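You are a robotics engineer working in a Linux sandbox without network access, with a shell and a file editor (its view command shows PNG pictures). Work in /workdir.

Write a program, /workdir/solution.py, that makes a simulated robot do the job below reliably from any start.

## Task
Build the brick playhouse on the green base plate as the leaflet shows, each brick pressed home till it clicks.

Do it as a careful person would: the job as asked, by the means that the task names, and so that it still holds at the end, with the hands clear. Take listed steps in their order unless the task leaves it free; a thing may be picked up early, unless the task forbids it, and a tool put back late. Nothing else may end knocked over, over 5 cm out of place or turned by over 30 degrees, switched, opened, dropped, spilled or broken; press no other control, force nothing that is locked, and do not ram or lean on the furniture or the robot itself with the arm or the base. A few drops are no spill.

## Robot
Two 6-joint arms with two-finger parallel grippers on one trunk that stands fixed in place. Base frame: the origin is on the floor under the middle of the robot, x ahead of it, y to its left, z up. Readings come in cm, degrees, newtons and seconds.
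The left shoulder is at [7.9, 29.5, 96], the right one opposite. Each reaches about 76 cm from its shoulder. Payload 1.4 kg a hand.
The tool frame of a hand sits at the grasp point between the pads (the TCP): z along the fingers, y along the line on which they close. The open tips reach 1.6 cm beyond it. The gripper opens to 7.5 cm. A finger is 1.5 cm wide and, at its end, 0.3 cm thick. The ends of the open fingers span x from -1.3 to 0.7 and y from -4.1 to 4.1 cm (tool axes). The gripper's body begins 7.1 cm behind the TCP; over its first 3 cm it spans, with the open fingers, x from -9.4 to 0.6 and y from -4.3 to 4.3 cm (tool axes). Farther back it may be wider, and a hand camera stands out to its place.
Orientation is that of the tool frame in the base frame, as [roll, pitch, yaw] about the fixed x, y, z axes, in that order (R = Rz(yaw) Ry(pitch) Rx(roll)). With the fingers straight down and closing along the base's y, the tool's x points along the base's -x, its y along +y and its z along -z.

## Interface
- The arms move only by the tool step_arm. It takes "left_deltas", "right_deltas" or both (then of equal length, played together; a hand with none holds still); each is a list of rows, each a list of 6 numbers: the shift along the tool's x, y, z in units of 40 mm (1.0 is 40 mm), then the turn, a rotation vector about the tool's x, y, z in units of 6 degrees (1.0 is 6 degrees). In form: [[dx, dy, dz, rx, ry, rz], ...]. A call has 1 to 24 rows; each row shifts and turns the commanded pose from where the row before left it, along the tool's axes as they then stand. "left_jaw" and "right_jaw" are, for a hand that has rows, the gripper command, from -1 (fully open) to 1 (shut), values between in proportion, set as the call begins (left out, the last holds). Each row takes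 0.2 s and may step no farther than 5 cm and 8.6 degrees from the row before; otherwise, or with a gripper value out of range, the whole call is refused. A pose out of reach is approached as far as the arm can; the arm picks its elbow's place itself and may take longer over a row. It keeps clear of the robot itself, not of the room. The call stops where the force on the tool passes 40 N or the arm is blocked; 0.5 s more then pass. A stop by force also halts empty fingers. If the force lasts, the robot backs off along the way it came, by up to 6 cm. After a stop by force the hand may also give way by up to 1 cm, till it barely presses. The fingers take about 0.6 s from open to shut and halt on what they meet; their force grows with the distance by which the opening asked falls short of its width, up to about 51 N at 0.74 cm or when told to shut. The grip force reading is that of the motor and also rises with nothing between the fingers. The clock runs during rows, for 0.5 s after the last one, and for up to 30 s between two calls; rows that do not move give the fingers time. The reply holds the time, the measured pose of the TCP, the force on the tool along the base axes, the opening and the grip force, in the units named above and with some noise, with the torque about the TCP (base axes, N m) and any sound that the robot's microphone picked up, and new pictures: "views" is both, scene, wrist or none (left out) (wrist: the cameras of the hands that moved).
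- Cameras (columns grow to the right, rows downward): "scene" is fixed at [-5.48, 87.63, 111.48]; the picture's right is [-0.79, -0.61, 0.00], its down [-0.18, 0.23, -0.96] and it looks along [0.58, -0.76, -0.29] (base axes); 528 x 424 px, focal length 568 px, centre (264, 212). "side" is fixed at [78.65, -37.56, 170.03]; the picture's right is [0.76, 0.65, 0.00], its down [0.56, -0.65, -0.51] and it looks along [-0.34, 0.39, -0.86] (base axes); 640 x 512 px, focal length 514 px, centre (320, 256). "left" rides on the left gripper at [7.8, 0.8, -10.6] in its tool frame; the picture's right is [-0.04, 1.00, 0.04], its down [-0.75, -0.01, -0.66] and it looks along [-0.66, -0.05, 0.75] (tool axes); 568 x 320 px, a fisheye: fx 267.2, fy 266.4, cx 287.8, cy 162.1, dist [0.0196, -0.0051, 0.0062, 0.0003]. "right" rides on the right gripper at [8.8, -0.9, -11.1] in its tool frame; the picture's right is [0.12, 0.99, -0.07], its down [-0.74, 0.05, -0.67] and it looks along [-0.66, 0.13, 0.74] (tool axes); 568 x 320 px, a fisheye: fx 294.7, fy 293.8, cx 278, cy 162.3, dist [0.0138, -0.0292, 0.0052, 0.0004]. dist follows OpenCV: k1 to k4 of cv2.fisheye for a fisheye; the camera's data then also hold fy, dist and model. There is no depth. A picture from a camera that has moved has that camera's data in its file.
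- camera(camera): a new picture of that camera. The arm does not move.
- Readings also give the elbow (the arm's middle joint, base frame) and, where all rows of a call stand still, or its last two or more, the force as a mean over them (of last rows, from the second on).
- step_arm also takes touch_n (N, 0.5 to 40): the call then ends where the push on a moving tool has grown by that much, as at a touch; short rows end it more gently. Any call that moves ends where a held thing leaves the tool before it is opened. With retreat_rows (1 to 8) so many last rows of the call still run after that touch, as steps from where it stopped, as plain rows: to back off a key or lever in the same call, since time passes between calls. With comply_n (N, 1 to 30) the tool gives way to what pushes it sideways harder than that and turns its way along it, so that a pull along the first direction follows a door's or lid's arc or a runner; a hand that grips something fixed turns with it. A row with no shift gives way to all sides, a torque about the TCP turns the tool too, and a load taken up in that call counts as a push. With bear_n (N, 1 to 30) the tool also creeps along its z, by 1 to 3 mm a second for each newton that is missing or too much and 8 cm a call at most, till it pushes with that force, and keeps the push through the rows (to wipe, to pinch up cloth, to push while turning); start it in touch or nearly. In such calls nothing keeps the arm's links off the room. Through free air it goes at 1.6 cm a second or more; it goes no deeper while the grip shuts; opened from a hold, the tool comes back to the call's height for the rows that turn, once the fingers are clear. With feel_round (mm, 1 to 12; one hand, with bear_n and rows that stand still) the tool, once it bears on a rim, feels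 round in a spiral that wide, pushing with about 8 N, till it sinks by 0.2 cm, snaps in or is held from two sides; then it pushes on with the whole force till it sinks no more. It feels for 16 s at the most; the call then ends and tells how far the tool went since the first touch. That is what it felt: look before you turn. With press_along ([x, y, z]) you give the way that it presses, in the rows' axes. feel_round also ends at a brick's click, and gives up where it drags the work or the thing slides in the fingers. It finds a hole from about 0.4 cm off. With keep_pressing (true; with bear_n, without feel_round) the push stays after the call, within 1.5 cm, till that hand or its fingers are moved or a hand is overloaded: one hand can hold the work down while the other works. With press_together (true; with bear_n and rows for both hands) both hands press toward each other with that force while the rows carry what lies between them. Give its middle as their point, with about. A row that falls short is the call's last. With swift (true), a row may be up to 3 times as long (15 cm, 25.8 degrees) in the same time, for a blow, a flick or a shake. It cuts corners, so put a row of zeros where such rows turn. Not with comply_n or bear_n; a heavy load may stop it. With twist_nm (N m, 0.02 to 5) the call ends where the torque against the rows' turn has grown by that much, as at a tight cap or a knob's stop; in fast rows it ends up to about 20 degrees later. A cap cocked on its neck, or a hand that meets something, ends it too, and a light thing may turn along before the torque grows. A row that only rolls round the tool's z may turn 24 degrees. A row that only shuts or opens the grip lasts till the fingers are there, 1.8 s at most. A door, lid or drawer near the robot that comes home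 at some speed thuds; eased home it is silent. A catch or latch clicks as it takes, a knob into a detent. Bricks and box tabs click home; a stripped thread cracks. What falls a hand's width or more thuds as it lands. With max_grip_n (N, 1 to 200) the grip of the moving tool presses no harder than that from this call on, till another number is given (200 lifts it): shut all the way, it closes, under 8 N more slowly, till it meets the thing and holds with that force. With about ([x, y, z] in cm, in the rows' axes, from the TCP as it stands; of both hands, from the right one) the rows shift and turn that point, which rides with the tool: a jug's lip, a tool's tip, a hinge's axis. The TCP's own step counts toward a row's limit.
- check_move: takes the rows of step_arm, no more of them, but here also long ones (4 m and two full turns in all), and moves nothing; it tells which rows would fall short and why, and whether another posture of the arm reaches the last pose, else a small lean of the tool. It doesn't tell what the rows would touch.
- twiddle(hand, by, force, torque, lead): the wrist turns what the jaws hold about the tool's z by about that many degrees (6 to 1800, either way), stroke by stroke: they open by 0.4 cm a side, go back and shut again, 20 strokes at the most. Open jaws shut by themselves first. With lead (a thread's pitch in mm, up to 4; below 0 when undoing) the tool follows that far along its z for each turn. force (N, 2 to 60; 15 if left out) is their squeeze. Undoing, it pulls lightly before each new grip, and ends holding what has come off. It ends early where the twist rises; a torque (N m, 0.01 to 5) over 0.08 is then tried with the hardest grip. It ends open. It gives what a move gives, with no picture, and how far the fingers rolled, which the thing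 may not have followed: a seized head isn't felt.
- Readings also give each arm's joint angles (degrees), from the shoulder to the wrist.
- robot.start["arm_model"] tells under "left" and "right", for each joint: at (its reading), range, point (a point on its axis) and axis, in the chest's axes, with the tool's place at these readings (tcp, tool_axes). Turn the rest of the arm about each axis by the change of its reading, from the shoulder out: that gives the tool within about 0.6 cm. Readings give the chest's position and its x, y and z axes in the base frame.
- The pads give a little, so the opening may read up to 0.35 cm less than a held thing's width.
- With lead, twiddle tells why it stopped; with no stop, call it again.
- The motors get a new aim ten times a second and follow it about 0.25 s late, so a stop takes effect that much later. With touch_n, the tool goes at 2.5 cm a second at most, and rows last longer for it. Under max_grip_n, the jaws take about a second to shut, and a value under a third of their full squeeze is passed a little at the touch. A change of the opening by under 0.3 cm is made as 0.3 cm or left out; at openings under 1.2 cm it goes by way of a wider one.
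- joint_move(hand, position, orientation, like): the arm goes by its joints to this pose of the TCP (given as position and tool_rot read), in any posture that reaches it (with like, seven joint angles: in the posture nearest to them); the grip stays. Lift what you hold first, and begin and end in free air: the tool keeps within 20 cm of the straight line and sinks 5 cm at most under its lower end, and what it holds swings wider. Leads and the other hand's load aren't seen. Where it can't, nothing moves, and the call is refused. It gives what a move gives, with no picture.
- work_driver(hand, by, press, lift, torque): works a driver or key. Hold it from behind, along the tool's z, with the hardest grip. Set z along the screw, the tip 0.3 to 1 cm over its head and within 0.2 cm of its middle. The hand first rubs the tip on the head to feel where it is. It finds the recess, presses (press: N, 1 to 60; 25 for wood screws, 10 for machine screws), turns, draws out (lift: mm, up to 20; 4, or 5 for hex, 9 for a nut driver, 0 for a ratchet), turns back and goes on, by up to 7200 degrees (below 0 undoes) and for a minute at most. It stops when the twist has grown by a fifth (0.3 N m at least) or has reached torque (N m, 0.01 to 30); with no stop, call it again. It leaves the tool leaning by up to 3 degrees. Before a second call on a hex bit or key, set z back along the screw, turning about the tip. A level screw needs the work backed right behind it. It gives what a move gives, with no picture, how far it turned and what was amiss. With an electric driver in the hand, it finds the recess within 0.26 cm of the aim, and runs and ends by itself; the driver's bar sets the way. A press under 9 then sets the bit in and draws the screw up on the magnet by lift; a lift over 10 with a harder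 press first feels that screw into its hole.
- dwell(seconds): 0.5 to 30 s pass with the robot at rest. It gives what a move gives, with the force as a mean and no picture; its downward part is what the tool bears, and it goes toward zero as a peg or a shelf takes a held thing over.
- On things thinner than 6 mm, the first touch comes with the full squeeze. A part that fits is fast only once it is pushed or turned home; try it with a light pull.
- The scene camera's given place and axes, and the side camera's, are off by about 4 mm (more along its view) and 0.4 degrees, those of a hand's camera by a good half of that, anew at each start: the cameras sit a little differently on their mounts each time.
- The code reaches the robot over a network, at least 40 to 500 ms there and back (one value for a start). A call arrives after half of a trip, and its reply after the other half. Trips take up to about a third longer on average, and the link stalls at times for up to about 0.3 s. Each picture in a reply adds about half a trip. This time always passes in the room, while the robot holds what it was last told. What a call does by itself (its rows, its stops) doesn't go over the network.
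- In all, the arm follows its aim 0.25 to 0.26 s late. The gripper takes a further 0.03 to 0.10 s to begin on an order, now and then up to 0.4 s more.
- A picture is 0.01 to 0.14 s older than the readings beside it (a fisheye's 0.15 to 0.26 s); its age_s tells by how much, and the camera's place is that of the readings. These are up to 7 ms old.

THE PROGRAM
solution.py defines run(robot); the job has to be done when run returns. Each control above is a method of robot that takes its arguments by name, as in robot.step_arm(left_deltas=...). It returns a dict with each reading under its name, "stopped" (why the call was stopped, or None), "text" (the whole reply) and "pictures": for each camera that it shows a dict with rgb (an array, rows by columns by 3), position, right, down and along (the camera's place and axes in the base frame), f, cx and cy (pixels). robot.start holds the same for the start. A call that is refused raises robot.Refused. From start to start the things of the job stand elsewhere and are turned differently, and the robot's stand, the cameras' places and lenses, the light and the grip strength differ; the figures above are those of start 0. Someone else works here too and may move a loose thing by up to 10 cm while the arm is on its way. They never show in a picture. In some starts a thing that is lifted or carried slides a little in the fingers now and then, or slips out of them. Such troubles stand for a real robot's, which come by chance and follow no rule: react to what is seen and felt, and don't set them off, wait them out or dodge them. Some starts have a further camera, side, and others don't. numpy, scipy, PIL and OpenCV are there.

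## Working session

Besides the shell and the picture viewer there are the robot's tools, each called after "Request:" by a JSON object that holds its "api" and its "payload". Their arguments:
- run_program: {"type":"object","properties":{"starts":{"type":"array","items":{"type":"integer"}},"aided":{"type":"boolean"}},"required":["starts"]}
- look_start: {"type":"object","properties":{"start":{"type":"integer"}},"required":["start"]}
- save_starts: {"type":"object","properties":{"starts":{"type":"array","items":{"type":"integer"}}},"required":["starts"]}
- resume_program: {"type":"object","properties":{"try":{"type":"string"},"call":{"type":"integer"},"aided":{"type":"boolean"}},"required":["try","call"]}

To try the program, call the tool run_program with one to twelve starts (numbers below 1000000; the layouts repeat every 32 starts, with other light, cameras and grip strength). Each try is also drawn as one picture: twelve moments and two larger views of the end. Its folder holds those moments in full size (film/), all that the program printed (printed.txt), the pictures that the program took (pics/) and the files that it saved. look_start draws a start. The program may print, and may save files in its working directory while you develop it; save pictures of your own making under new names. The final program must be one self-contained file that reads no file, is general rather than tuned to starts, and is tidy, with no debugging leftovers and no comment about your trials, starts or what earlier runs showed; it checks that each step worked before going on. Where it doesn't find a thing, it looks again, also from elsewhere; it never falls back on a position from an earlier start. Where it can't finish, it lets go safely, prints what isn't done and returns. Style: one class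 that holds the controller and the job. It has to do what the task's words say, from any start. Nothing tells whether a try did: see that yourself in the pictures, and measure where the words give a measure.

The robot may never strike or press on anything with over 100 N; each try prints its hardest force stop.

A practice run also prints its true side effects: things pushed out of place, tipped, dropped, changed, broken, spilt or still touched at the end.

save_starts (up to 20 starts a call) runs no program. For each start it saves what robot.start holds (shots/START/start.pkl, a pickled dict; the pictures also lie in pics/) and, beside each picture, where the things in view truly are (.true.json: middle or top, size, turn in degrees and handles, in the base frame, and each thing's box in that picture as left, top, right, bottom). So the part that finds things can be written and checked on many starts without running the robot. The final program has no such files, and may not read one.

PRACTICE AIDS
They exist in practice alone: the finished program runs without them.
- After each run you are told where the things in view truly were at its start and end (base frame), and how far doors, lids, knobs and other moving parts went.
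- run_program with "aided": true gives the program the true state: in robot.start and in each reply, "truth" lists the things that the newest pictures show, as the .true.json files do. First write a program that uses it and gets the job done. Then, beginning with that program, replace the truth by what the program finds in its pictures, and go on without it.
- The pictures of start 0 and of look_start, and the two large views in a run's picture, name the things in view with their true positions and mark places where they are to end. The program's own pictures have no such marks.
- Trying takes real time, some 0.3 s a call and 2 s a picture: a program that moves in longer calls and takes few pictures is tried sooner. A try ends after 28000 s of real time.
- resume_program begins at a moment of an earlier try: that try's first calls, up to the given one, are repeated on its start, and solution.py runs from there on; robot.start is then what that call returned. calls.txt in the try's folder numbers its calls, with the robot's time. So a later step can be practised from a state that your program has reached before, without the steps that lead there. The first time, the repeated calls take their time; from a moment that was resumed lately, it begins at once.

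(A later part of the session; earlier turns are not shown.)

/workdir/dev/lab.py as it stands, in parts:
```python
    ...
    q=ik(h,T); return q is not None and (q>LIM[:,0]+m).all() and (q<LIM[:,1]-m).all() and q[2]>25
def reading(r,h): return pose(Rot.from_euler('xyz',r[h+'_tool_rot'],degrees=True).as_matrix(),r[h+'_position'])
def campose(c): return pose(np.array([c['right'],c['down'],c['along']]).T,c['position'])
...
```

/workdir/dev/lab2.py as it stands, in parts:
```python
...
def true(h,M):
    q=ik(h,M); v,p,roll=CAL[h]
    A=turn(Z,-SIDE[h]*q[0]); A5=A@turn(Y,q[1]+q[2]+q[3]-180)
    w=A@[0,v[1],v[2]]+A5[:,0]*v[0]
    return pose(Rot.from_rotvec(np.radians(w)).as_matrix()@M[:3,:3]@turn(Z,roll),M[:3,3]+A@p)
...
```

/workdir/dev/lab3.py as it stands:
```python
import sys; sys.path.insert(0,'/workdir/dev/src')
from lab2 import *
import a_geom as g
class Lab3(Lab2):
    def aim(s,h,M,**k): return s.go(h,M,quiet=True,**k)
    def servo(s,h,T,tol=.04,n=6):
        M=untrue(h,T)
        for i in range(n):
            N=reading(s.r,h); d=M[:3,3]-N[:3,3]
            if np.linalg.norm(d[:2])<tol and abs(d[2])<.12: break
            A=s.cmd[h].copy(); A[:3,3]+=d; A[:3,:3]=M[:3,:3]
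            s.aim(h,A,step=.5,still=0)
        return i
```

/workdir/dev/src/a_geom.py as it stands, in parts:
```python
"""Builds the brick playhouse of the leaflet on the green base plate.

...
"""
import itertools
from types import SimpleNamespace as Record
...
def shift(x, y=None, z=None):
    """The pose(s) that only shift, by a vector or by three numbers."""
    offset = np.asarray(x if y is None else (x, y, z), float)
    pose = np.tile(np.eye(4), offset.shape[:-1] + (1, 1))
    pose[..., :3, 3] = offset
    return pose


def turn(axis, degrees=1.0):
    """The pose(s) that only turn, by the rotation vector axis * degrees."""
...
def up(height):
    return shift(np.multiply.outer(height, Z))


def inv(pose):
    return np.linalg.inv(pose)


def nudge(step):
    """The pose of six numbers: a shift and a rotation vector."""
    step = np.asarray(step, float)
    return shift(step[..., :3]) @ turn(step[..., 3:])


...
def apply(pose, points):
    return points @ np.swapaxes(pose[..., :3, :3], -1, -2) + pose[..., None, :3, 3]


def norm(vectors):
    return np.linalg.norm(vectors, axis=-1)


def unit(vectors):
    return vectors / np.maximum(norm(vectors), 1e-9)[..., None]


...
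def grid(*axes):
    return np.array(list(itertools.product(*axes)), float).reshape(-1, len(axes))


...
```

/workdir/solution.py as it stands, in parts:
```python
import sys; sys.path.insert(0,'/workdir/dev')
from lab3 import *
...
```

View /workdir/v/a.png

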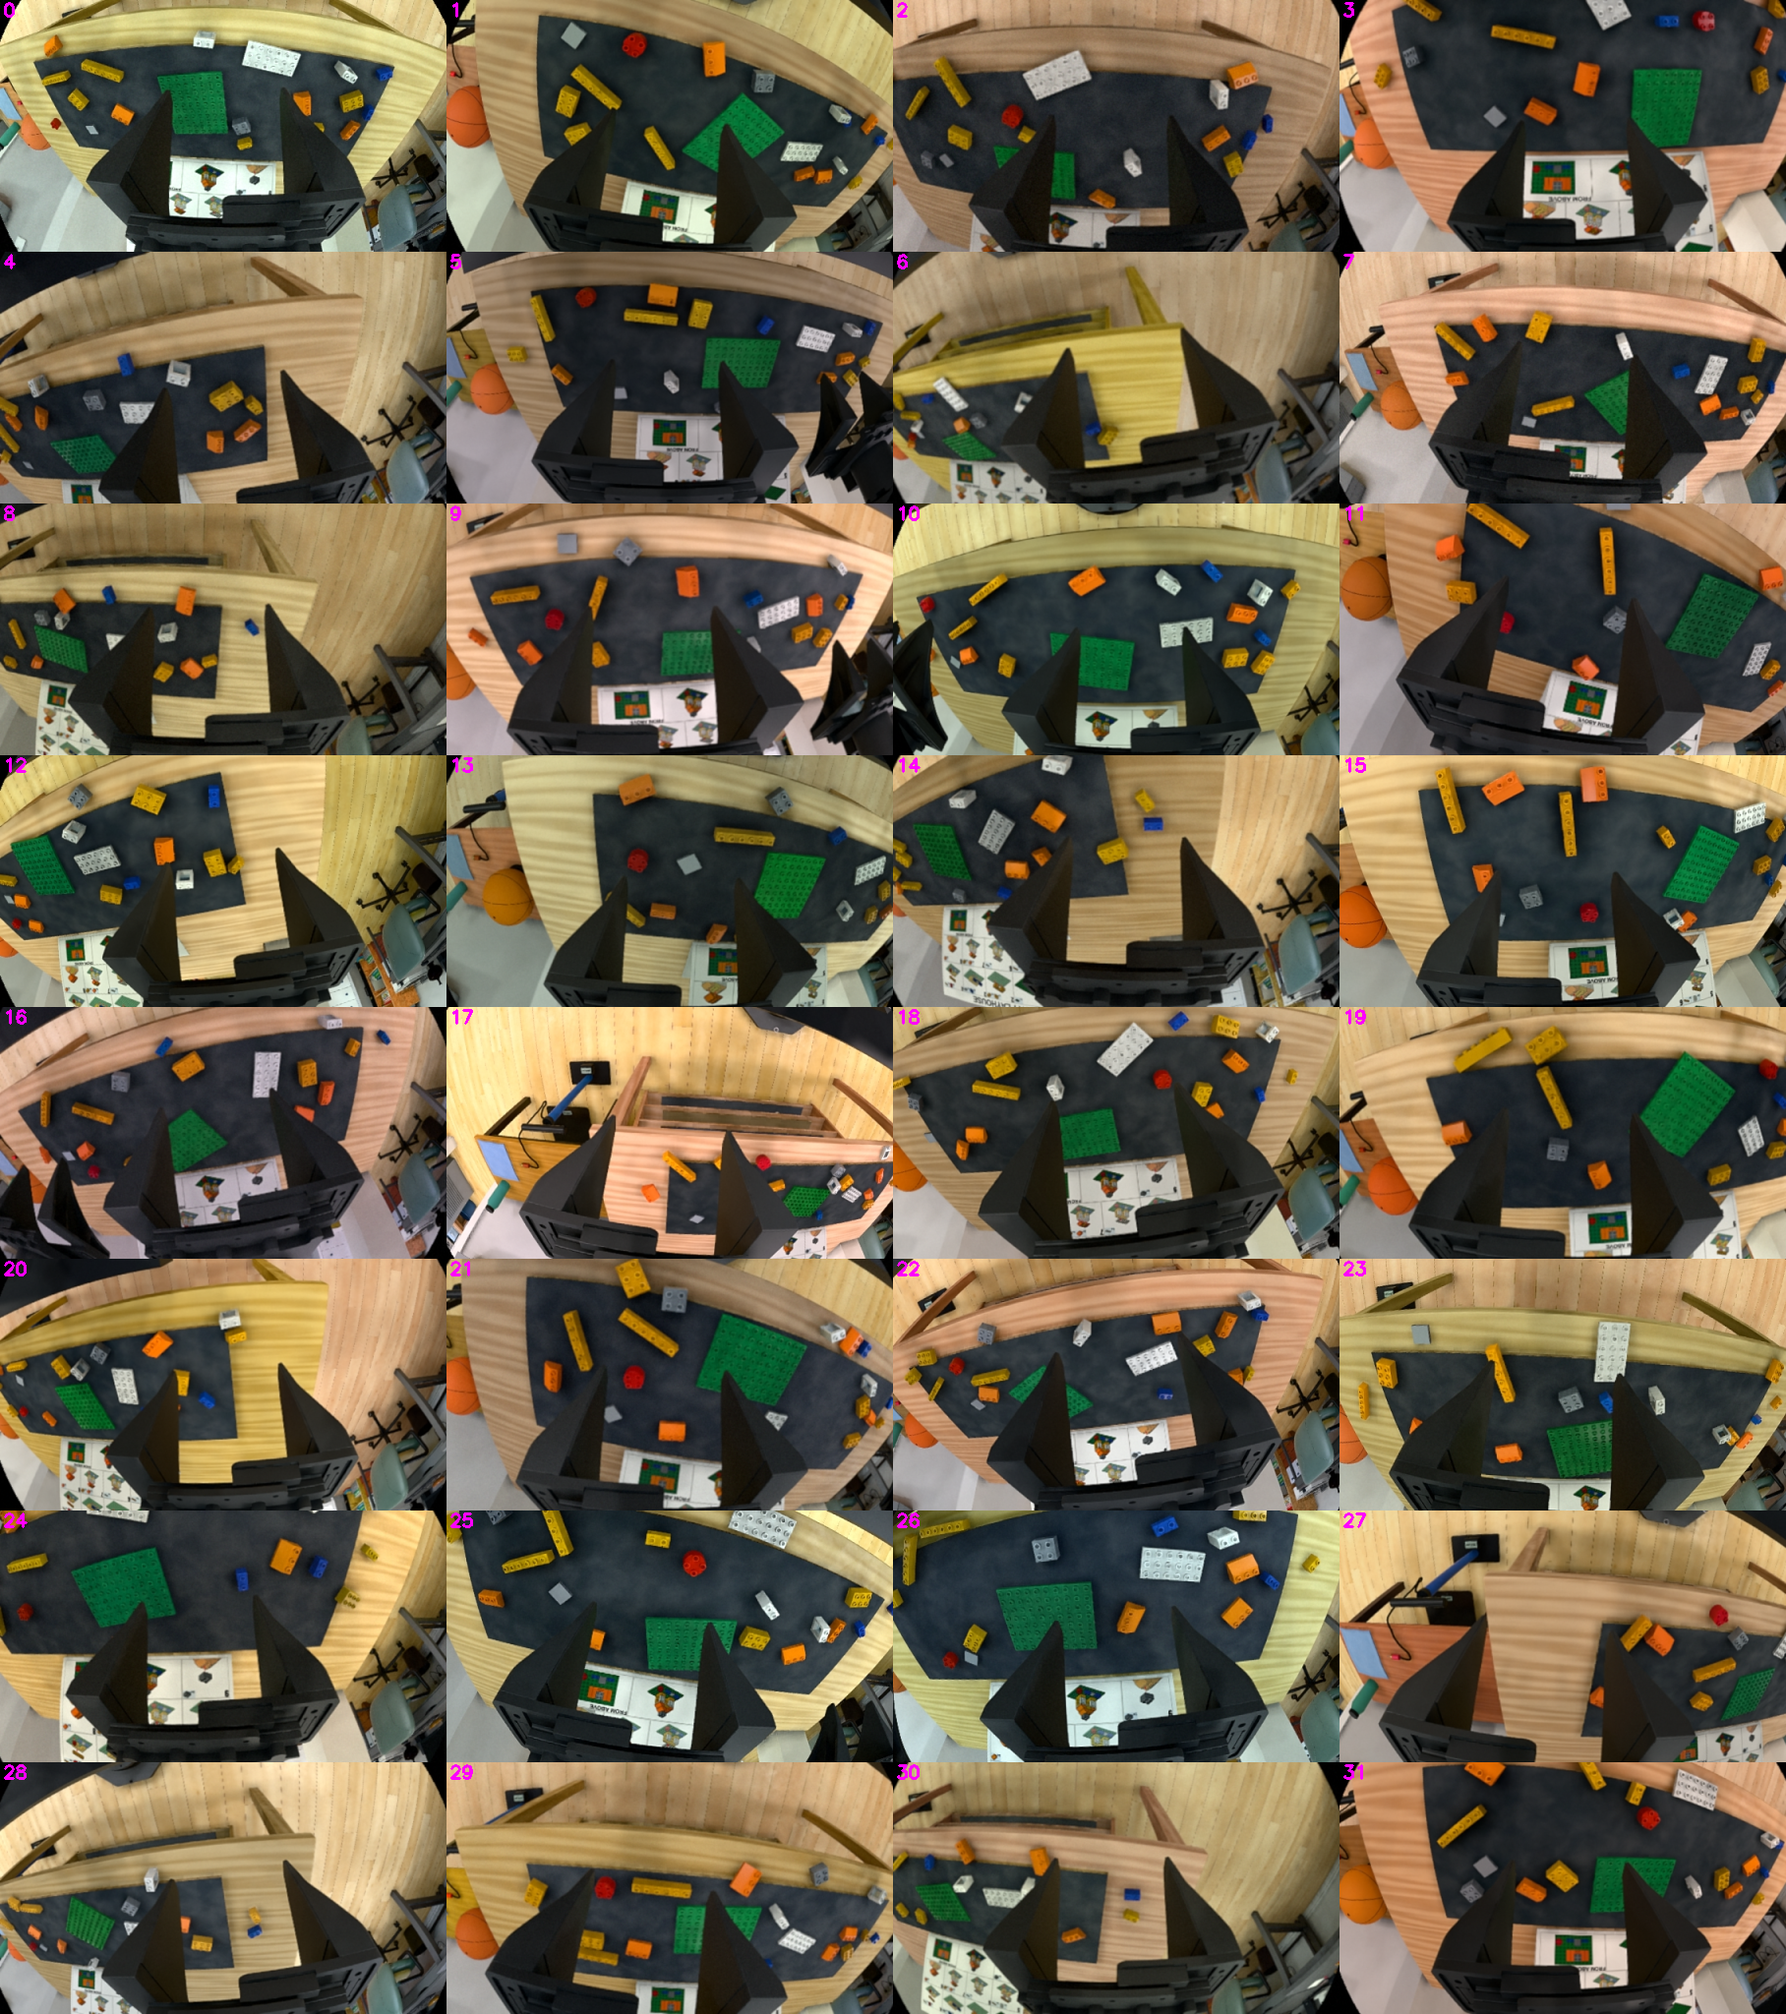

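```bash
cd /workdir/dev && cat > src/b_parts.py <<'E'


# ---------------------------------------------------------------- shapes

def solid(points):
    """The convex body round some points."""
    hull = ConvexHull(points)
    corners = hull.points[hull.vertices]
    middle = (corners.min(axis=0) + corners.max(axis=0)) / 2
    return Record(corners=corners, planes=np.unique(hull.equations.round(5), axis=0),
                  middle=middle, radius=norm(corners - middle).max())


def outside(body, points):
    """How far points are from a convex body, at the least; below zero they are in it."""
    flat = points.reshape(-1, 3).T
    return (body.planes[:, :3] @ flat + body.planes[:, 3:]).max(axis=0).reshape(points.shape[:-1])


def behind(body, points, eye, margin):
    """Which points a convex body, grown by a margin, hides from the eye."""
    normals, offsets = body.planes[:, :3], body.planes[:, 3:] - margin
    start, end = normals @ points.T + offsets, normals @ eye[:, None] + offsets
    crossing = start / (start - end + 1e-12)
    enters = np.where(start > end, crossing, 0).max(axis=0)
    leaves = np.where(start > end, 1, crossing).min(axis=0)
    return enters < leaves


def edge_samples(corners, spacing):
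    """Rows of (point, direction, normal, normal) along the edges of a convex body."""
    hull, rows = ConvexHull(corners), []
    for face, neighbours in enumerate(hull.neighbors):
        for corner, other in enumerate(neighbours):
            first, second = hull.equations[[face, other], :3]
            if face < other and first @ second < 0.9999:
                a, b = corners[np.delete(hull.simplices[face], corner)]
                count = max(2, round(norm(b - a) / spacing))
                rows += [(a + (b - a) * n / count, unit(b - a), first, second) for n in range(1, count)]
    return np.array(rows)


def ring(radius, height, count):
    angles = np.arange(count) * 2 * np.pi / count
    return np.stack([radius * np.cos(angles), radius * np.sin(angles), np.full(count, height)], axis=1)


# Cuts across a finger, in the tool frame: z, least x, greatest x, thickness.
FINGER_CUTS = np.array([(1.6, -0.55, 0.6, 0.2), (-0.6, -2.65, 0.6, 0.55), (-2.6, -4.55, 0.6, 1.4),
                        (-3.4, -5.3, 0.6, 1.95), (-5.3, -10.3, 0.6, 3.2), (-7.1, -10.3, 0.6, 3.2)])
PALM = grid((-9.6, 0.8), (-5.2, 5.2), (-7.0, -10.5))
WRIST = np.vstack([grid((-8.4, -0.4), (-4, 4), (-14, -19, -24, -28)),
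                   grid((6.0, 11.0), (-3, 3), (-9.5, -14))])


def finger_shapes(gap):
    """The corners of the convex pieces that make up both fingers."""
    cuts = [grid((low, high), (gap / 2, gap / 2 + thick), [z]) for z, low, high, thick in FINGER_CUTS]
    return [np.vstack(pair) * (1, side, 1) for pair in zip(cuts, cuts[1:]) for side in (1, -1)]


@functools.lru_cache
def hand_points(gap, coarse=1):
    """Points all over the hand, closest together at the fingertips."""
    points = []
    for z in (1.6, 1.2, 0.7, 0.1, -0.6, -1.5, -2.6, -3.8, -5.3)[::coarse]:
        low, high, thick = (np.interp(-z, -FINGER_CUTS[:, 0], FINGER_CUTS[:, n]) for n in (1, 2, 3))
        across = np.linspace(low, high, 2 + int((high - low) / (0.85 - 0.15 * z) / coarse))
        points.append(grid(across, (gap / 2, gap / 2 + thick, -gap / 2, -gap / 2 - thick), [z]))
    return np.vstack(points + [grid(np.linspace(-9.6, 0.8, 5), (-5.2, -2, 2, 5.2), [-7.0]), PALM, WRIST])


# ---------------------------------------------------------------- the bricks and the leaflet's house

PITCH, BRICK, FLAT = 1.6, 1.92, 0.64
STUD_HEIGHT, STUD_RADIUS = 0.42, 0.46
MAT_THICKNESS, LEAFLET_LEAN = 0.9, 30


def make_kind(name, colour, columns, rows, height, shape='box'):
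    """A sort of part. Its origin is the middle of its underside; a slope falls towards -x."""
    size = np.array([columns * PITCH, rows * PITCH, height])
    half_x, half_y = size[:2] / 2 - 0.01
    corners = grid((-half_x, half_x), (-half_y, half_y), (0, height))
    studs = grid((np.arange(columns) - (columns - 1) / 2) * PITCH,
                 (np.arange(rows) - (rows - 1) / 2) * PITCH, [height + STUD_HEIGHT])
    symmetry = 4 if columns == rows else 2
    downs = [-Z, Z] + ([] if height == FLAT else [Y] if symmetry == 4 else [Y, X])
    if shape == 'tile':
        studs = studs[:0]
    elif shape == 'round':
        corners = np.vstack([ring(half_x, 0, 32), ring(half_x, height, 32)])
    elif shape == 'slope':
        profile = (-half_x, 0), (half_x, 0), (half_x, height), (0, height), (-half_x, 0.35)
        corners = np.array([(x, y, z) for x, z in profile for y in (-half_y, half_y)])
        studs, symmetry, downs = studs[studs[:, 0] > 0], 1, [-Z, Y, -Y, X, unit(Z - X)]
    stud_shapes = studs[:, None] + np.vstack([ring(STUD_RADIUS, z, 8) for z in (0, -STUD_HEIGHT)])
    body = solid(corners)
    stud_tops = (studs[:, None] + grid((-0.4, 0.4), (-0.4, 0.4), [0])).reshape(-1, 3)
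    return Record(name=name, colour=colour, shape=shape, size=size, symmetry=symmetry, downs=downs,
                  studs=studs, stud_shapes=stud_shapes, body=body, hull=solid(np.vstack([corners, stud_tops])),
                  edges=edge_samples(corners, 0.2 + 0.03 * body.radius))


def resting(kind, down):
    """The pose of a part that lies on z = 0, its middle over the origin, on the side that faces down."""
    axis = np.cross(down, -Z)
    pose = turn(unit(axis) if axis.any() else X, np.degrees(np.arccos(-down[2]))) @ shift(-kind.body.middle)
    return up(-apply(pose, kind.hull.corners)[:, 2].min()) @ pose


def middle_of(part):
    return apply(part.pose, part.kind.body.middle[None])[0]


PLATE = make_kind('green base plate', 'green', 10, 8, FLAT)
YELLOW_2X3 = make_kind('yellow 2x3 brick', 'yellow', 2, 3, BRICK)
YELLOW_1X2 = make_kind('yellow 1x2 brick', 'yellow', 2, 1, BRICK)
YELLOW_1X6 = make_kind('yellow 1x6 brick', 'yellow', 6, 1, BRICK)
BLUE_1X2 = make_kind('blue 1x2 brick', 'blue', 2, 1, BRICK)
TILE = make_kind('grey tile', 'grey', 2, 2, FLAT, 'tile')
ROUND = make_kind('red round brick', 'red', 2, 2, BRICK, 'round')
WINDOW = make_kind('white window', 'grey', 2, 1, 2 * BRICK, 'window')
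CEILING = make_kind('white 3x6 plate', 'grey', 6, 3, FLAT)
SLOPE = make_kind('orange slope', 'orange', 2, 3, BRICK, 'slope')
CHIMNEY = make_kind('dark grey 2x2 brick', 'grey', 2, 2, BRICK)
KINDS = [YELLOW_2X3, YELLOW_1X2, YELLOW_1X6, BLUE_1X2, TILE, ROUND, WINDOW, CEILING, SLOPE, CHIMNEY]


def seat(step, kind, column, row, level, yaw=0):
    """A part's place on the plate, by its first column and row and its height in flat plates."""
    corner = np.array([column, row]) * PITCH - PLATE.size[:2] / 2
    return Record(step=step, kind=kind,
                  pose=shift(*(corner + kind.size[:2] / 2), FLAT * (1 + level)) @ turn(Z, yaw))


HOUSE = [
    seat(2, YELLOW_1X2, 3, 6, 0), seat(2, YELLOW_2X3, 1, 4, 0), seat(2, YELLOW_2X3, 5, 4, 0),
    seat(3, TILE, 3, 1, 0), seat(3, BLUE_1X2, 1, 1, 0), seat(3, BLUE_1X2, 5, 1, 0),
    seat(4, ROUND, 8, 1, 0), seat(4, YELLOW_1X6, 1, 6, 3),
    seat(5, YELLOW_1X6, 1, 6, 6), seat(5, WINDOW, 1, 4, 3), seat(5, WINDOW, 5, 4, 3),
    seat(6, CEILING, 1, 4, 9),
    seat(7, YELLOW_2X3, 3, 4, 10), seat(7, SLOPE, 1, 4, 10), seat(7, SLOPE, 5, 4, 10, 180),
    seat(8, SLOPE, 2, 4, 13), seat(8, SLOPE, 4, 4, 13, 180),
    seat(9, CHIMNEY, 3, 5, 16),
]
E
cat > src/c_vision.py <<'E'


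# ---------------------------------------------------------------- pictures

def make_view(lens, tool, mount, gap):
    """A picture of a hand's camera, which sits at mount in the tool frame."""
    rgb = lens['rgb'].astype(np.float32)
    smooth = cv2.GaussianBlur(rgb, (0, 0), 0.9) + 12
    light = smooth.sum(axis=2)
    view = Record(lens=lens, pose=tool @ mount, rgb=cv2.GaussianBlur(rgb, (0, 0), 0.6),
                  shade=np.log(rgb.sum(axis=2) + 30), light=light, tint=smooth / light[..., None])
    shapes = finger_shapes(gap) + [PALM]
    hand = paint(view, [apply(tool, np.vstack([s, (s + s[:, None]).reshape(-1, 3) / 2])) for s in shapes])
    rows, columns = np.indices(light.shape)
    hand |= np.hypot(columns - lens['cx'], rows - lens['cy']) > 1.05 * lens['f']
    view.open = ndimage.binary_erosion(~hand, iterations=3)
    return view


def bend(lens, angle):
    return angle * np.polyval([*lens['dist'][::-1], 1], angle ** 2)


def project(view, points):
    lens, local = view.lens, (points - view.pose[:3, 3]) @ view.pose[:3, :3]
    off_axis = np.hypot(local[..., 0], local[..., 1]) + 1e-9
    scale = bend(lens, np.minimum(np.arctan2(off_axis, local[..., 2]), 1.45)) / off_axis
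    return local[..., :2] * scale[..., None] * (lens['f'], lens['fy']) + (lens['cx'], lens['cy'])


def rays(view, pixels):
    lens, angles = view.lens, np.linspace(0, 1.45, 100)
    flat = (np.asarray(pixels, float) - (lens['cx'], lens['cy'])) / (lens['f'], lens['fy'])
    angle = np.interp(norm(flat), bend(lens, angles), angles)[..., None]
    return np.concatenate([unit(flat) * np.sin(angle), np.cos(angle)], axis=-1) @ view.pose[:3, :3].T


def on_level(view, pixels, height):
    """Where the rays through pixels meet a level plane."""
    ray, eye = rays(view, pixels), view.pose[:3, 3]
    return eye + ray * (height - eye[2]) / np.minimum(ray[..., 2:], -0.02)


def pixels_per_cm(view, points):
    return view.lens['f'] / norm(points - view.pose[:3, 3])


def sample(image, pixels):
    """An image's values between its pixels, and zero outside it."""
    if not pixels.size:
        return np.zeros(pixels.shape[:-1] + image.shape[2:], np.float32)
    places = pixels.reshape(-1, pixels.shape[-2], 2).astype(np.float32)
    values = cv2.remap(image, places, None, cv2.INTER_LINEAR)
    return values.reshape(pixels.shape[:-1] + image.shape[2:])


def fill(mask, pixels):
    cv2.fillConvexPoly(mask, cv2.convexHull(np.rint(pixels * 8).astype(np.int32)), 1, shift=3)
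    return mask


def paint(view, shapes):
    """The pixels that convex shapes cover."""
    mask = np.zeros(view.light.shape, np.uint8)
    for corners in shapes:
        fill(mask, project(view, corners))
    return mask > 0


def silhouette(view, part):
    return paint(view, [apply(part.pose, part.kind.body.corners), *apply(part.pose, part.kind.stud_shapes)])


def in_sight(view, points, blockers, margin=0.1):
    """Which points are in the picture, hidden neither by the hand nor by the blockers."""
    eye, seen = view.pose[:3, 3], sample(view.open.view(np.uint8), project(view, points)) > 0
    if seen.any():
        centre = points.mean(axis=0)
        spread = norm(points - centre).max()
        for part in blockers:
            if norm(np.cross(middle_of(part) - eye, unit(centre - eye))) < spread + part.kind.hull.radius:
                local = apply(inv(part.pose), np.vstack([points, eye]))
                seen &= ~behind(part.kind.hull, local[:-1], local[-1], margin)
    return seen


# ---------------------------------------------------------------- fitting parts to a picture

def visible_features(view, part, blockers):
    """A part's edge points with their directions and which of them outline it, and its stud tops."""
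    kind, eye = part.kind, (inv(part.pose) @ view.pose)[:3, 3]
    points, along, first, second = np.moveaxis(kind.edges, 1, 0)
    to_eye = unit(eye - points)
    least, most = np.sort([(first * to_eye).sum(axis=1), (second * to_eye).sum(axis=1)], axis=0)
    outline = (least <= 0) & (most > 0)
    keep = outline | (least > 0.15) & ((first * second).sum(axis=1) < 0.9)
    studs = kind.studs[unit(eye - kind.studs)[:, 2] > 0.35]
    if len(kind.studs) and eye[2] > kind.size[2]:
        for height in kind.size[2] + STUD_HEIGHT * np.array([0.4, 1]):
            passing = points + to_eye * (height - points[:, 2:]) / to_eye[:, 2:]
            keep &= norm((passing[:, None] - kind.studs)[..., :2]).min(axis=1) > STUD_RADIUS + 0.08
    points, along, studs = apply(part.pose, points), along @ part.pose[:3, :3].T, apply(part.pose, studs)
    seen = in_sight(view, np.vstack([points, studs]), blockers)
    keep &= seen[:len(points)]
    return points[keep], along[keep], outline[keep], studs[seen[len(points):]]


def peak_shift(before, at, after):
    """Where a parabola through three values has its top."""
    return np.clip((after - before) / (2 * np.maximum(2 * at - before - after, 1e-6)), -1, 1)


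def find_edges(view, points, along, reach):
    """Across each edge point, the best change of colour: its direction, distance in pixels and strength."""
    pixels = project(view, points)
    tangent = unit(project(view, points + 0.05 * along) - pixels)
    normal = tangent[:, ::-1] * (1, -1)
    steps = np.arange(-np.ceil(2 * reach) - 2, np.ceil(2 * reach) + 3) / 2
    lines = pixels[:, None] + steps[:, None] * normal[:, None]
    colours = sum(sample(view.rgb, lines + aside * tangent[:, None]) for aside in (-1, 0, 1)) / 3
    change = norm(colours[:, 2:] - colours[:, :-2])
    before, at, after = change[:, :-2], change[:, 1:-1], change[:, 2:]
    strength = at / (at + 2.5 + 0.035 * norm(colours[:, 2:-2])) * ((at >= before) & (at >= after))
    best = np.arange(len(at)), (strength ** 2 * np.exp(-0.5 * (steps[2:-2] / reach) ** 2)).argmax(axis=1)
    distance = steps[2:-2][best[1]] + peak_shift(before[best], at[best], after[best]) / 2
    return normal, distance, strength[best]


STUD_CELL = 0.08


def stud_pattern():
    """A hollow stud from above: a light ring round a dark hole."""
    radius = np.hypot(*np.mgrid[-6:7, -6:7]) * STUD_CELL
    light, dark = np.exp(-((radius - 0.37) / 0.07) ** 2), 1 / (1 + np.exp((radius - 0.25) / 0.03))
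    return (light / light.sum() - dark / dark.sum()).astype(np.float32)


STUD_PATTERN = stud_pattern()


def find_studs(view, studs, axes, reach):
    """Within reach of each stud top, the best match: its offset in pixels and its strength."""
    if not len(studs):
        return np.zeros((0, 2)), np.zeros(0)
    cells = int(np.ceil(reach / STUD_CELL))
    offsets = np.moveaxis(np.mgrid[-cells - 7:cells + 8, -cells - 7:cells + 8], 0, -1) * STUD_CELL
    patches = sample(view.shade, project(view, studs[:, None, None] + offsets @ axes))
    match = cv2.filter2D(np.vstack(patches), -1, STUD_PATTERN).reshape(patches.shape)
    index = np.arange(len(studs))
    u, v = np.add(np.divmod(match[:, 7:-7, 7:-7].reshape(len(studs), -1).argmax(axis=1), 2 * cells + 1), 7)
    at = match[index, u, v]
    before = np.stack([match[index, u - 1, v], match[index, u, v - 1]], axis=1)
    after = np.stack([match[index, u + 1, v], match[index, u, v + 1]], axis=1)
    found = studs + (offsets[u, v] + STUD_CELL * peak_shift(before, at[:, None], after)) @ axes
    strength = np.maximum(at, 0) * (at >= np.maximum(before, after).max(axis=1))
    return project(view, found) - project(view, studs), strength / (strength + 0.07)


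def fit(view, parts, frame, spread, blockers=(), reach=0.4):
    """Moves parts as one body till their edges and studs lie on those of the picture.

    spread tells how far the six numbers of that motion, in frame, are in doubt. Gives the motion
    and how well outlines, inner edges and studs agree afterwards, or None if too little is in sight.
    """
    features = [visible_features(view, part, [p for p in (*parts, *blockers) if p is not part])
                for part in parts]
    points, along, outline, studs = (np.concatenate(column) for column in zip(*features))
    if len(points) + len(studs) < 10:
        return None
    model, count = np.vstack([points, studs]), len(points)
    scale, step = np.median(pixels_per_cm(view, model)), np.zeros(6)
    prior = np.diag(1 / np.square(spread))
    for window in np.geomspace(max(reach * scale, 2.5), 1.5, 4 + int(2 * reach)):
        motions = frame @ nudge(step + 0.01 * np.eye(7, 6)) @ inv(frame)
        moved = apply(motions, model)
        pixels = project(view, moved)
        slopes = np.moveaxis(pixels[:6] - pixels[6], 0, -1) / 0.01
        normal, distance, edge_strength = find_edges(view, moved[6, :count], along @ motions[6, :3, :3].T, window)
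        offset, stud_strength = find_studs(view, moved[6, count:], (motions[6] @ parts[0].pose)[:3, :2].T,
                                           np.clip(window / scale, 0.15, 0.55))
        trust = np.where(outline, 1, 0.5) * edge_strength ** 2
        trust = np.concatenate([trust, np.repeat(stud_strength ** 2, 2) * (4 if window / scale < 0.6 else 0)])
        matrix = np.vstack([np.einsum('ni,nij->nj', normal, slopes[:count]), slopes[count:].reshape(-1, 6)])
        wanted = np.concatenate([distance, offset.ravel()]) + matrix @ step
        for tolerance in (window, window / 2, window / 4, window / 4):
            weighted = matrix.T * trust / (1 + ((wanted - matrix @ step) / tolerance) ** 2) / 0.5 ** 2
            step = np.linalg.solve(weighted @ matrix + prior, weighted @ wanted)
    misses = wanted - matrix @ step
    edges = edge_strength * np.exp(-0.5 * (misses[:count] / 0.7) ** 2)
    return Record(motion=frame @ nudge(step) @ inv(frame), step=step, outline=edges[outline], inner=edges[~outline],
                  studs=stud_strength * np.exp(-0.5 * (norm(misses[count:].reshape(-1, 2)) / 0.9) ** 2),
                  doubt=np.sqrt(np.diag(inv(weighted @ matrix + prior))))
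E
cat > mk.sh <<'E'
#!/bin/bash
# joins the pieces; with an argument also installs the dev wrapper as solution.py
cd /workdir/dev && cat src/[a-y]_*.py > sol.py && python -m py_compile sol.py
E
chmod +x mk.sh; sed -i 's/^import itertools/import functools\nimport itertools/' src/a_geom.py; ./mk.sh
cat > dbg.py <<'E'
import sys,pickle,glob,json,time; sys.path.insert(0,'/workdir/dev')
from sol import *
import sol
np.set_printoptions(precision=2, suppress=True, linewidth=190)
NAMES={'green base plate':PLATE,'yellow two-by-three brick':YELLOW_2X3,'yellow one-by-two brick':YELLOW_1X2,'grey two-by-two building tile':TILE,'blue one-by-two brick':BLUE_1X2,'yellow one-by-six brick':YELLOW_1X6,'red round brick':ROUND,'white one-by-two window frame':WINDOW,'white three-by-six building plate':CEILING,'orange two-by-three sloped brick':SLOPE}
def rd(r,h):
    T=shift(r[h+'_position']); T[:3,:3]=Rotation.from_euler('xyz',r[h+'_tool_rot'],degrees=True).as_matrix(); return T
def cam(c):
    T=shift(c['position']); T[:3,:3]=np.array([c['right'],c['down'],c['along']]).T; return T
def tpart(t):
    k=NAMES[t['name']]
    return Record(kind=k,pose=shift(*t['centre'][:2],t['foot_top_z'][0])@turn(Z,t['yaw']+(90 if k is YELLOW_2X3 else 0)),t=t)
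def draw(view,parts,z=3,blockers=(),crop=None,label=True,mask=True):
    im=cv2.resize(view.lens['rgb'][...,::-1],None,fx=z,fy=z,interpolation=cv2.INTER_CUBIC)
    if mask:
        m=cv2.resize(view.open.view(np.uint8),None,fx=z,fy=z,interpolation=cv2.INTER_NEAREST)
        cv2.drawContours(im,cv2.findContours(m,cv2.RETR_LIST,cv2.CHAIN_APPROX_SIMPLE)[0],-1,(255,128,0),1)
    for p in parts:
        P,_,o,S=visible_features(view,p,[q for q in (*parts,*blockers) if q is not p])
        for u in project(view,np.vstack([P,S])): cv2.circle(im,tuple(np.rint(((u+.5)*z-.5)*8).astype(int)),6 if z>1.6 else 2,(255,0,255),-1,cv2.LINE_AA,3)
        if label and len(P):
            u=project(view,P); cv2.putText(im,p.kind.name.split()[1][:4]+(' %d'%(100*p.score) if hasattr(p,'score') else ''),(int(u[:,0].min()*z),int(u[:,1].max()*z+11)),0,.4,(0,255,0),1)
    if crop is not None:
        x,y,w,h=[int(c*z) for c in crop]; im=cv2.copyMakeBorder(im,h,h,w,w,0); im=im[y+h:y+2*h,x+w:x+2*w]
        if im.shape[:2]!=(h,w): im=np.zeros((h,w,3),'u1')
    return np.ascontiguousarray(im)
def sheet(ims,cols,name='a'):
    ims=list(ims)
    while len(ims)%cols: ims.append(ims[0]*0)
    cv2.imwrite(f'/workdir/v/{name}.png',np.vstack([np.hstack(ims[i:i+cols]) for i in range(0,len(ims),cols)]))
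def tag(im,s): return cv2.putText(im,str(s),(3,14),0,.45,(255,255,0),1)
E
cat > /tmp/t.py <<'E'
import sys; sys.path.insert(0,'/workdir/dev')
from dbg import *
ims=[]
for s in (5,12,14):
    L=[l for l in pickle.load(open(f'/workdir/runs/006_start{s}/log.pkl','rb')) if l['r']['pictures']]
    out=[]
    for i,l in enumerate(L):
        h=l['h']; r=l['r']; c=r['pictures'][h]; T=rd(r,h); t0=time.time()
        v=make_view(c,T,inv(T)@cam(c),r[h+'_finger_gap']); t1=time.time()
        p=tpart(L[0]['r']['truth'][0])
        f=fit(v,[p],p.pose,(1.5,1.5,1,4,4,5),reach=1.6)
        if f: p.pose=f.motion@p.pose; out.append('%d:%d/%d,%.2f'%(i,(f.studs>.3).sum(),len(f.studs),f.outline.mean()))
        if (s,i) in((5,3),(5,6),(5,33),(12,2),(12,38),(14,30)): ims.append(draw(v,[p],1.6))
    print(s,*out,t1-t0,time.time()-t1)
sheet(ims,2)
E
python /tmp/t.py
```

```text
5 0:48/60,0.64 1:51/62,0.67 2:61/72,0.65 3:64/79,0.66 4:63/80,0.67 5:76/77,0.57 6:59/59,0.82 7:72/72,0.74 8:64/65,0.80 9:75/75,0.63 10:76/77,0.59 11:77/77,0.34 12:67/67,0.80 13:62/62,0.81 14:73/74,0.69 15:74/76,0.74 16:46/47,0.80 17:79/79,0.77 18:37/38,0.83 19:41/70,0.43 20:78/78,0.76 21:64/72,0.55 22:8/28,0.62 23:32/36,0.72 24:7/22,0.55 25:1/4,0.50 28:13/79,0.37 29:11/80,0.32 30:21/80,0.31 31:10/80,0.35 32:11/80,0.40 33:67/68,0.78 34:42/42,0.82 35:52/53,0.82 36:66/66,0.71 37:58/58,0.83 38:69/69,0.79 39:63/63,0.84 40:70/70,0.81 41:50/50,0.80 42:55/57,0.78 43:68/68,0.82 44:70/71,0.76 45:74/74,0.67 46:67/68,0.81 47:65/65,0.67 48:45/46,0.66 49:14/77,0.26 50:8/29,0.40 0.009469270706176758 0.0013203620910644531
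12 0:15/74,0.38 1:54/79,0.47 2:71/80,0.34 3:72/80,0.34 4:72/80,0.33 5:5/77,0.19 6:7/47,0.39 7:42/73,0.13 8:8/70,0.26 9:65/67,0.71 10:44/44,0.72 11:6/68,0.28 12:62/70,0.37 13:6/65,0.21 14:2/46,0.41 15:53/57,0.74 16:68/70,0.58 17:6/50,0.31 18:8/51,0.39 19:49/49,0.60 20:9/67,0.51 22:16/76,0.27 24:79/80,0.48 25:79/80,0.52 26:79/80,0.51 27:79/80,0.49 28:79/80,0.51 29:66/70,0.65 30:69/76,0.53 31:35/44,0.70 32:74/76,0.72 33:32/37,0.77 34:55/55,0.80 35:71/71,0.67 36:53/57,0.82 37:11/67,0.34 38:73/74,0.46 39:7/63,0.49 40:18/74,0.49 41:71/71,0.72 42:47/55,0.73 43:47/48,0.77 44:15/40,0.36 45:77/77,0.55 46:7/38,0.62 47:8/10,0.63 48:34/49,0.63 0.009885072708129883 0.0013914108276367188
14 0:62/70,0.72 1:68/74,0.73 2:71/80,0.73 3:73/80,0.72 4:73/80,0.72 5:76/76,0.64 6:53/53,0.77 7:72/72,0.71 8:63/64,0.80 9:73/73,0.55 10:75/75,0.42 11:74/74,0.30 12:63/63,0.54 13:72/72,0.66 14:49/49,0.77 15:72/73,0.67 16:65/66,0.73 17:63/64,0.78 18:68/68,0.73 19:21/62,0.59 20:14/35,0.63 21:9/16,0.43 22:3/9,0.65 23:47/54,0.36 25:62/80,0.28 26:59/80,0.18 27:61/80,0.14 28:61/80,0.17 29:58/80,0.18 30:70/72,0.70 31:41/45,0.67 32:61/63,0.68 33:36/37,0.79 34:57/57,0.78 35:61/62,0.78 36:56/56,0.80 37:71/72,0.76 38:62/66,0.69 39:67/67,0.69 40:60/61,0.75 41:61/67,0.71 42:67/70,0.69 43:68/70,0.76 44:24/24,0.78 45:35/42,0.41 46:13/58,0.60 47:58/58,0.66 48:55/56,0.59 49:20/25,0.49 0.008095741271972656 0.001222372055053711
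```

View /workdir/v/a.png

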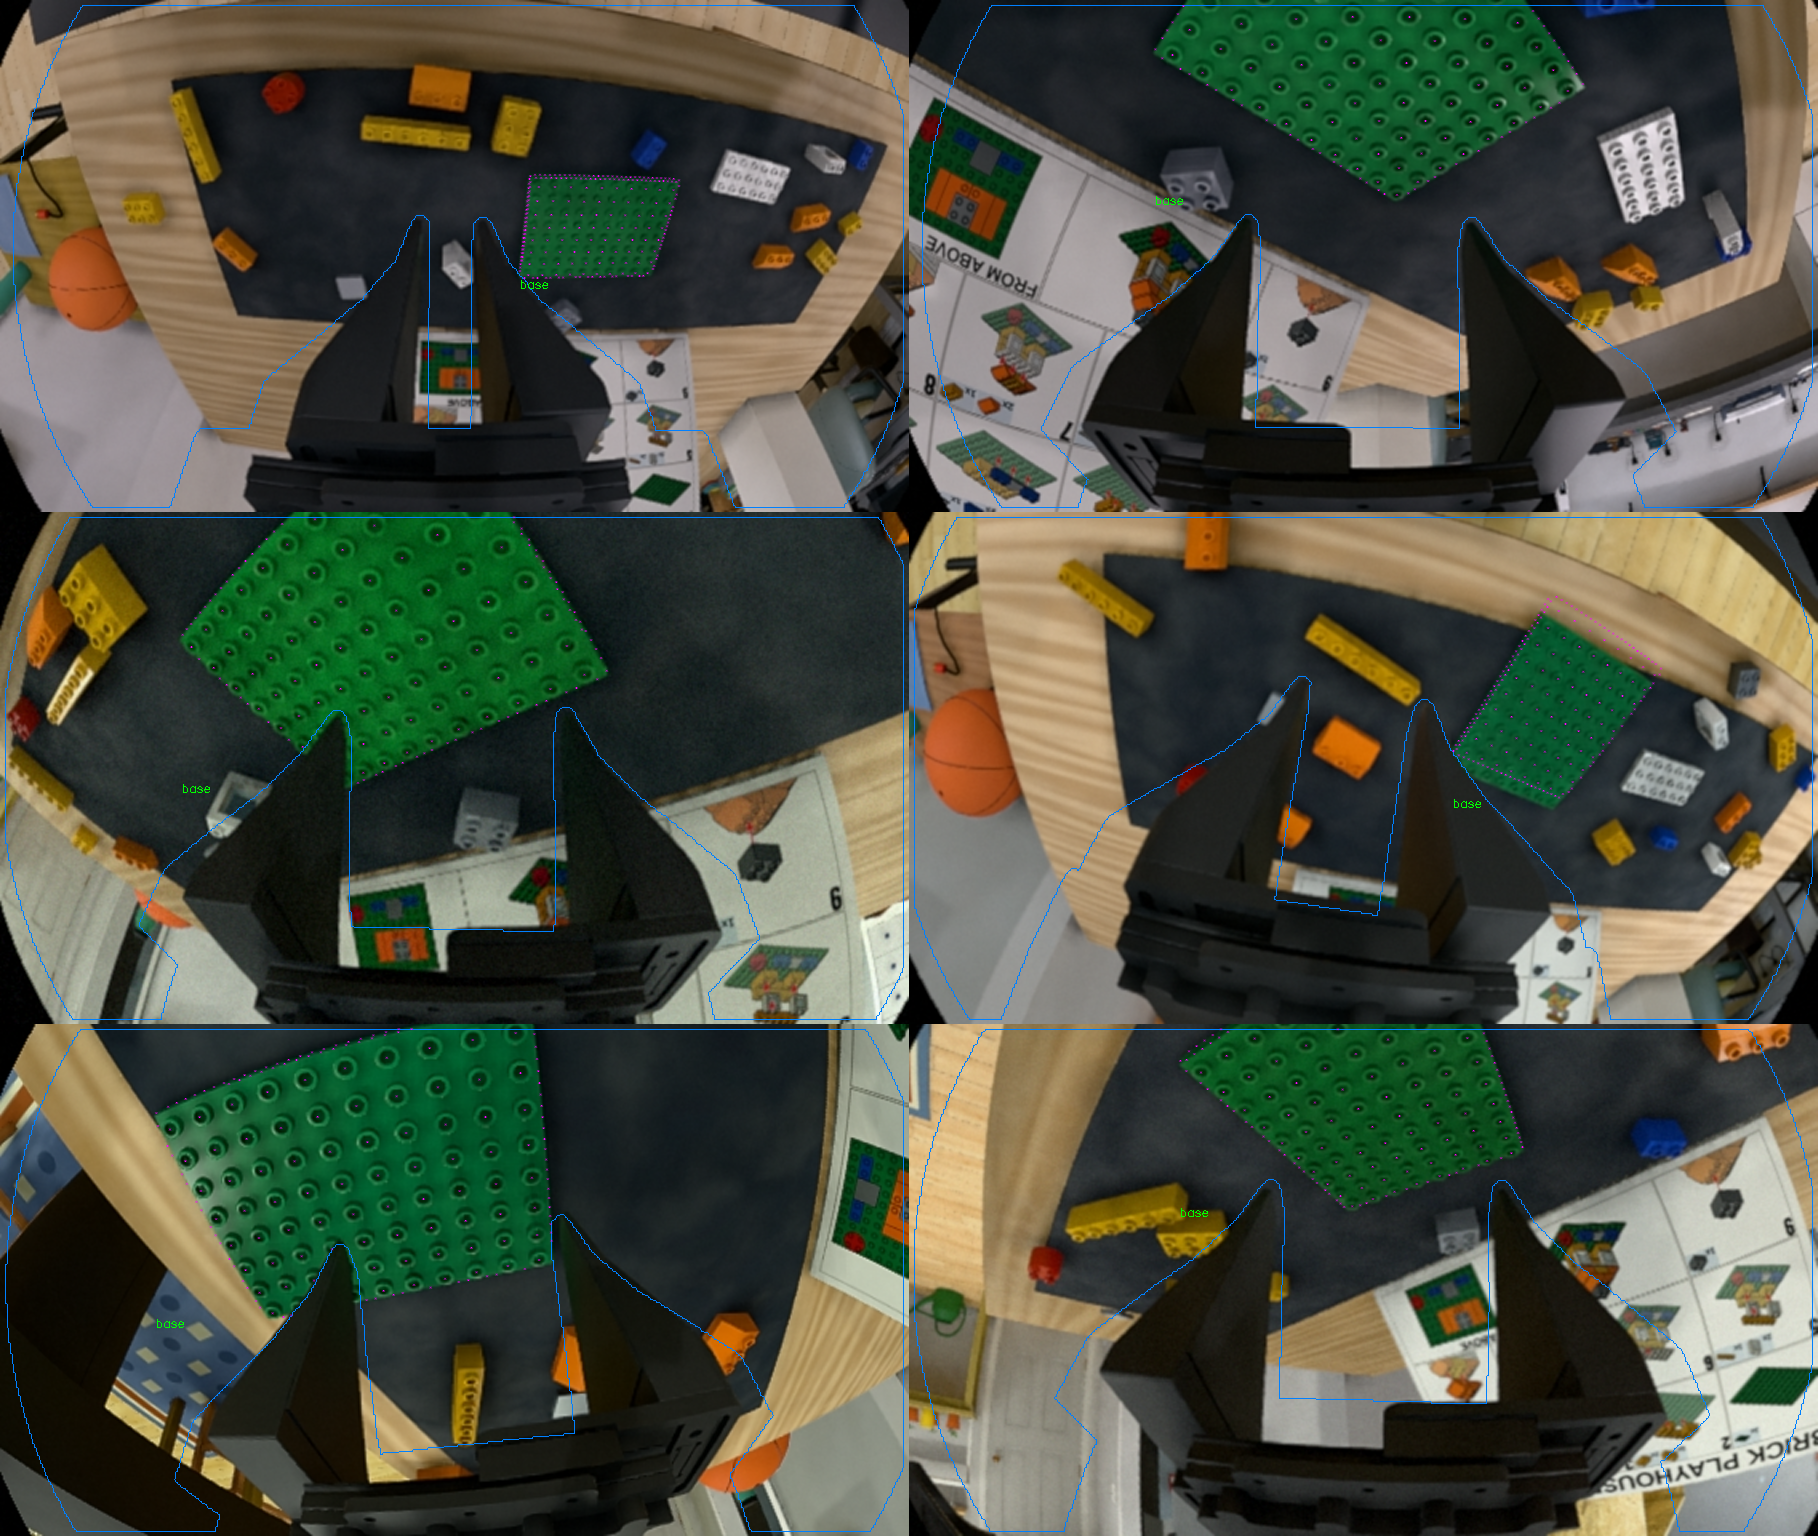

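```bash
cd /workdir/dev && cat > /tmp/t.py <<'E'
import sys; sys.path.insert(0,'/workdir/dev')
from dbg import *
def V(r,h):
    c=r['pictures'][h]; T=rd(r,h); return make_view(c,T,inv(T)@cam(c),r[h+'_finger_gap'])
def protos(v):
    r,g,b=np.moveaxis(v.tint,2,0); top=np.zeros_like(v.open); top[:170,90:480]=1; top&=v.open
    green=(g-np.maximum(r,b)>.08)&v.open; mat=(r-b<.05)&(v.light<340)&~green&top; wood=(r-b>.06)&(v.light>250)&top
    return green,mat,wood
L=[l for l in pickle.load(open(f'/workdir/runs/006_start14/log.pkl','rb')) if l['r']['pictures']]
print([(int(v.light.mean()),*[int(np.median(v.light[m])) if m.any() else 0 for m in protos(v)]) for v in [V(l['r'],l['h']) for l in L[4:25:2]]])
im=np.zeros((900,1100,3),'u1')
def dot(t,c,r=2): cv2.circle(im,(int(400+(t[0]-t[2])*900),int(450-(t[1]-1/3)*1700)),r,c,-1)
for s in list(range(36))+[64,65,66,67]:
  st=pickle.load(open(f'/workdir/shots/{s}/start.pkl','rb'))
  for h in SIDE:
    v=V(st,h); green,mat,wood=protos(v)
    if mat.sum()<3000: continue
    m=np.median(v.tint[mat],0); ml=np.median(v.light[mat]); wb=lambda t:(t/m)/(t/m).sum()
    for t in v.tint[wood][::1500]: dot(wb(t),(60,100,140),1)
    dot(wb(np.median(v.tint[wood],0)),(90,160,210)); dot(m+[-.15,.15,.15],(90,90,90))
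    for t in v.tint[green][::300]: dot(wb(t),(0,200,0),1)
    for t in json.load(open(glob.glob(f'/workdir/shots/{s}/pics/*{h}*.true.json')[0]))['things']:
        if 'box' not in t: continue
        x0,y0,x1,y1=t['box']
        if x0<2 or y0<2 or x1>565 or y1>135: continue
        cx,cy=(x0+x1)//2,(y0+y1)//2; r=max(1,min(x1-x0,y1-y0)//5)
        c=np.median(v.tint[cy-r:cy+r+1,cx-r:cx+r+1].reshape(-1,3),0)
        dot(wb(c),dict(yellow=(0,255,255),orange=(0,110,255),red=(0,0,255),blue=(255,80,0),white=(255,255,255),grey=(255,0,255),green=(0,255,0))[t['name'].split()[0]])
for x in np.arange(-.4,.8,.1): cv2.putText(im,'%.1f'%x,(int(400+x*900)-8,890),0,.4,(255,255,255))
for y in np.arange(-.2,.3,.05): cv2.putText(im,'%.2f'%y,(2,int(450-y*1700)+4),0,.4,(255,255,255))
cv2.imwrite('/workdir/v/a.png',im)
E
python /tmp/t.py
```

```text
[(296, 158, 156, 361), (265, 168, 162, 278), (263, 165, 156, 394), (223, 166, 183, 397), (231, 158, 151, 424), (254, 175, 180, 0), (244, 164, 167, 258), (242, 173, 159, 269), (252, 182, 164, 393), (277, 184, 172, 373), (332, 174, 183, 467)]
```

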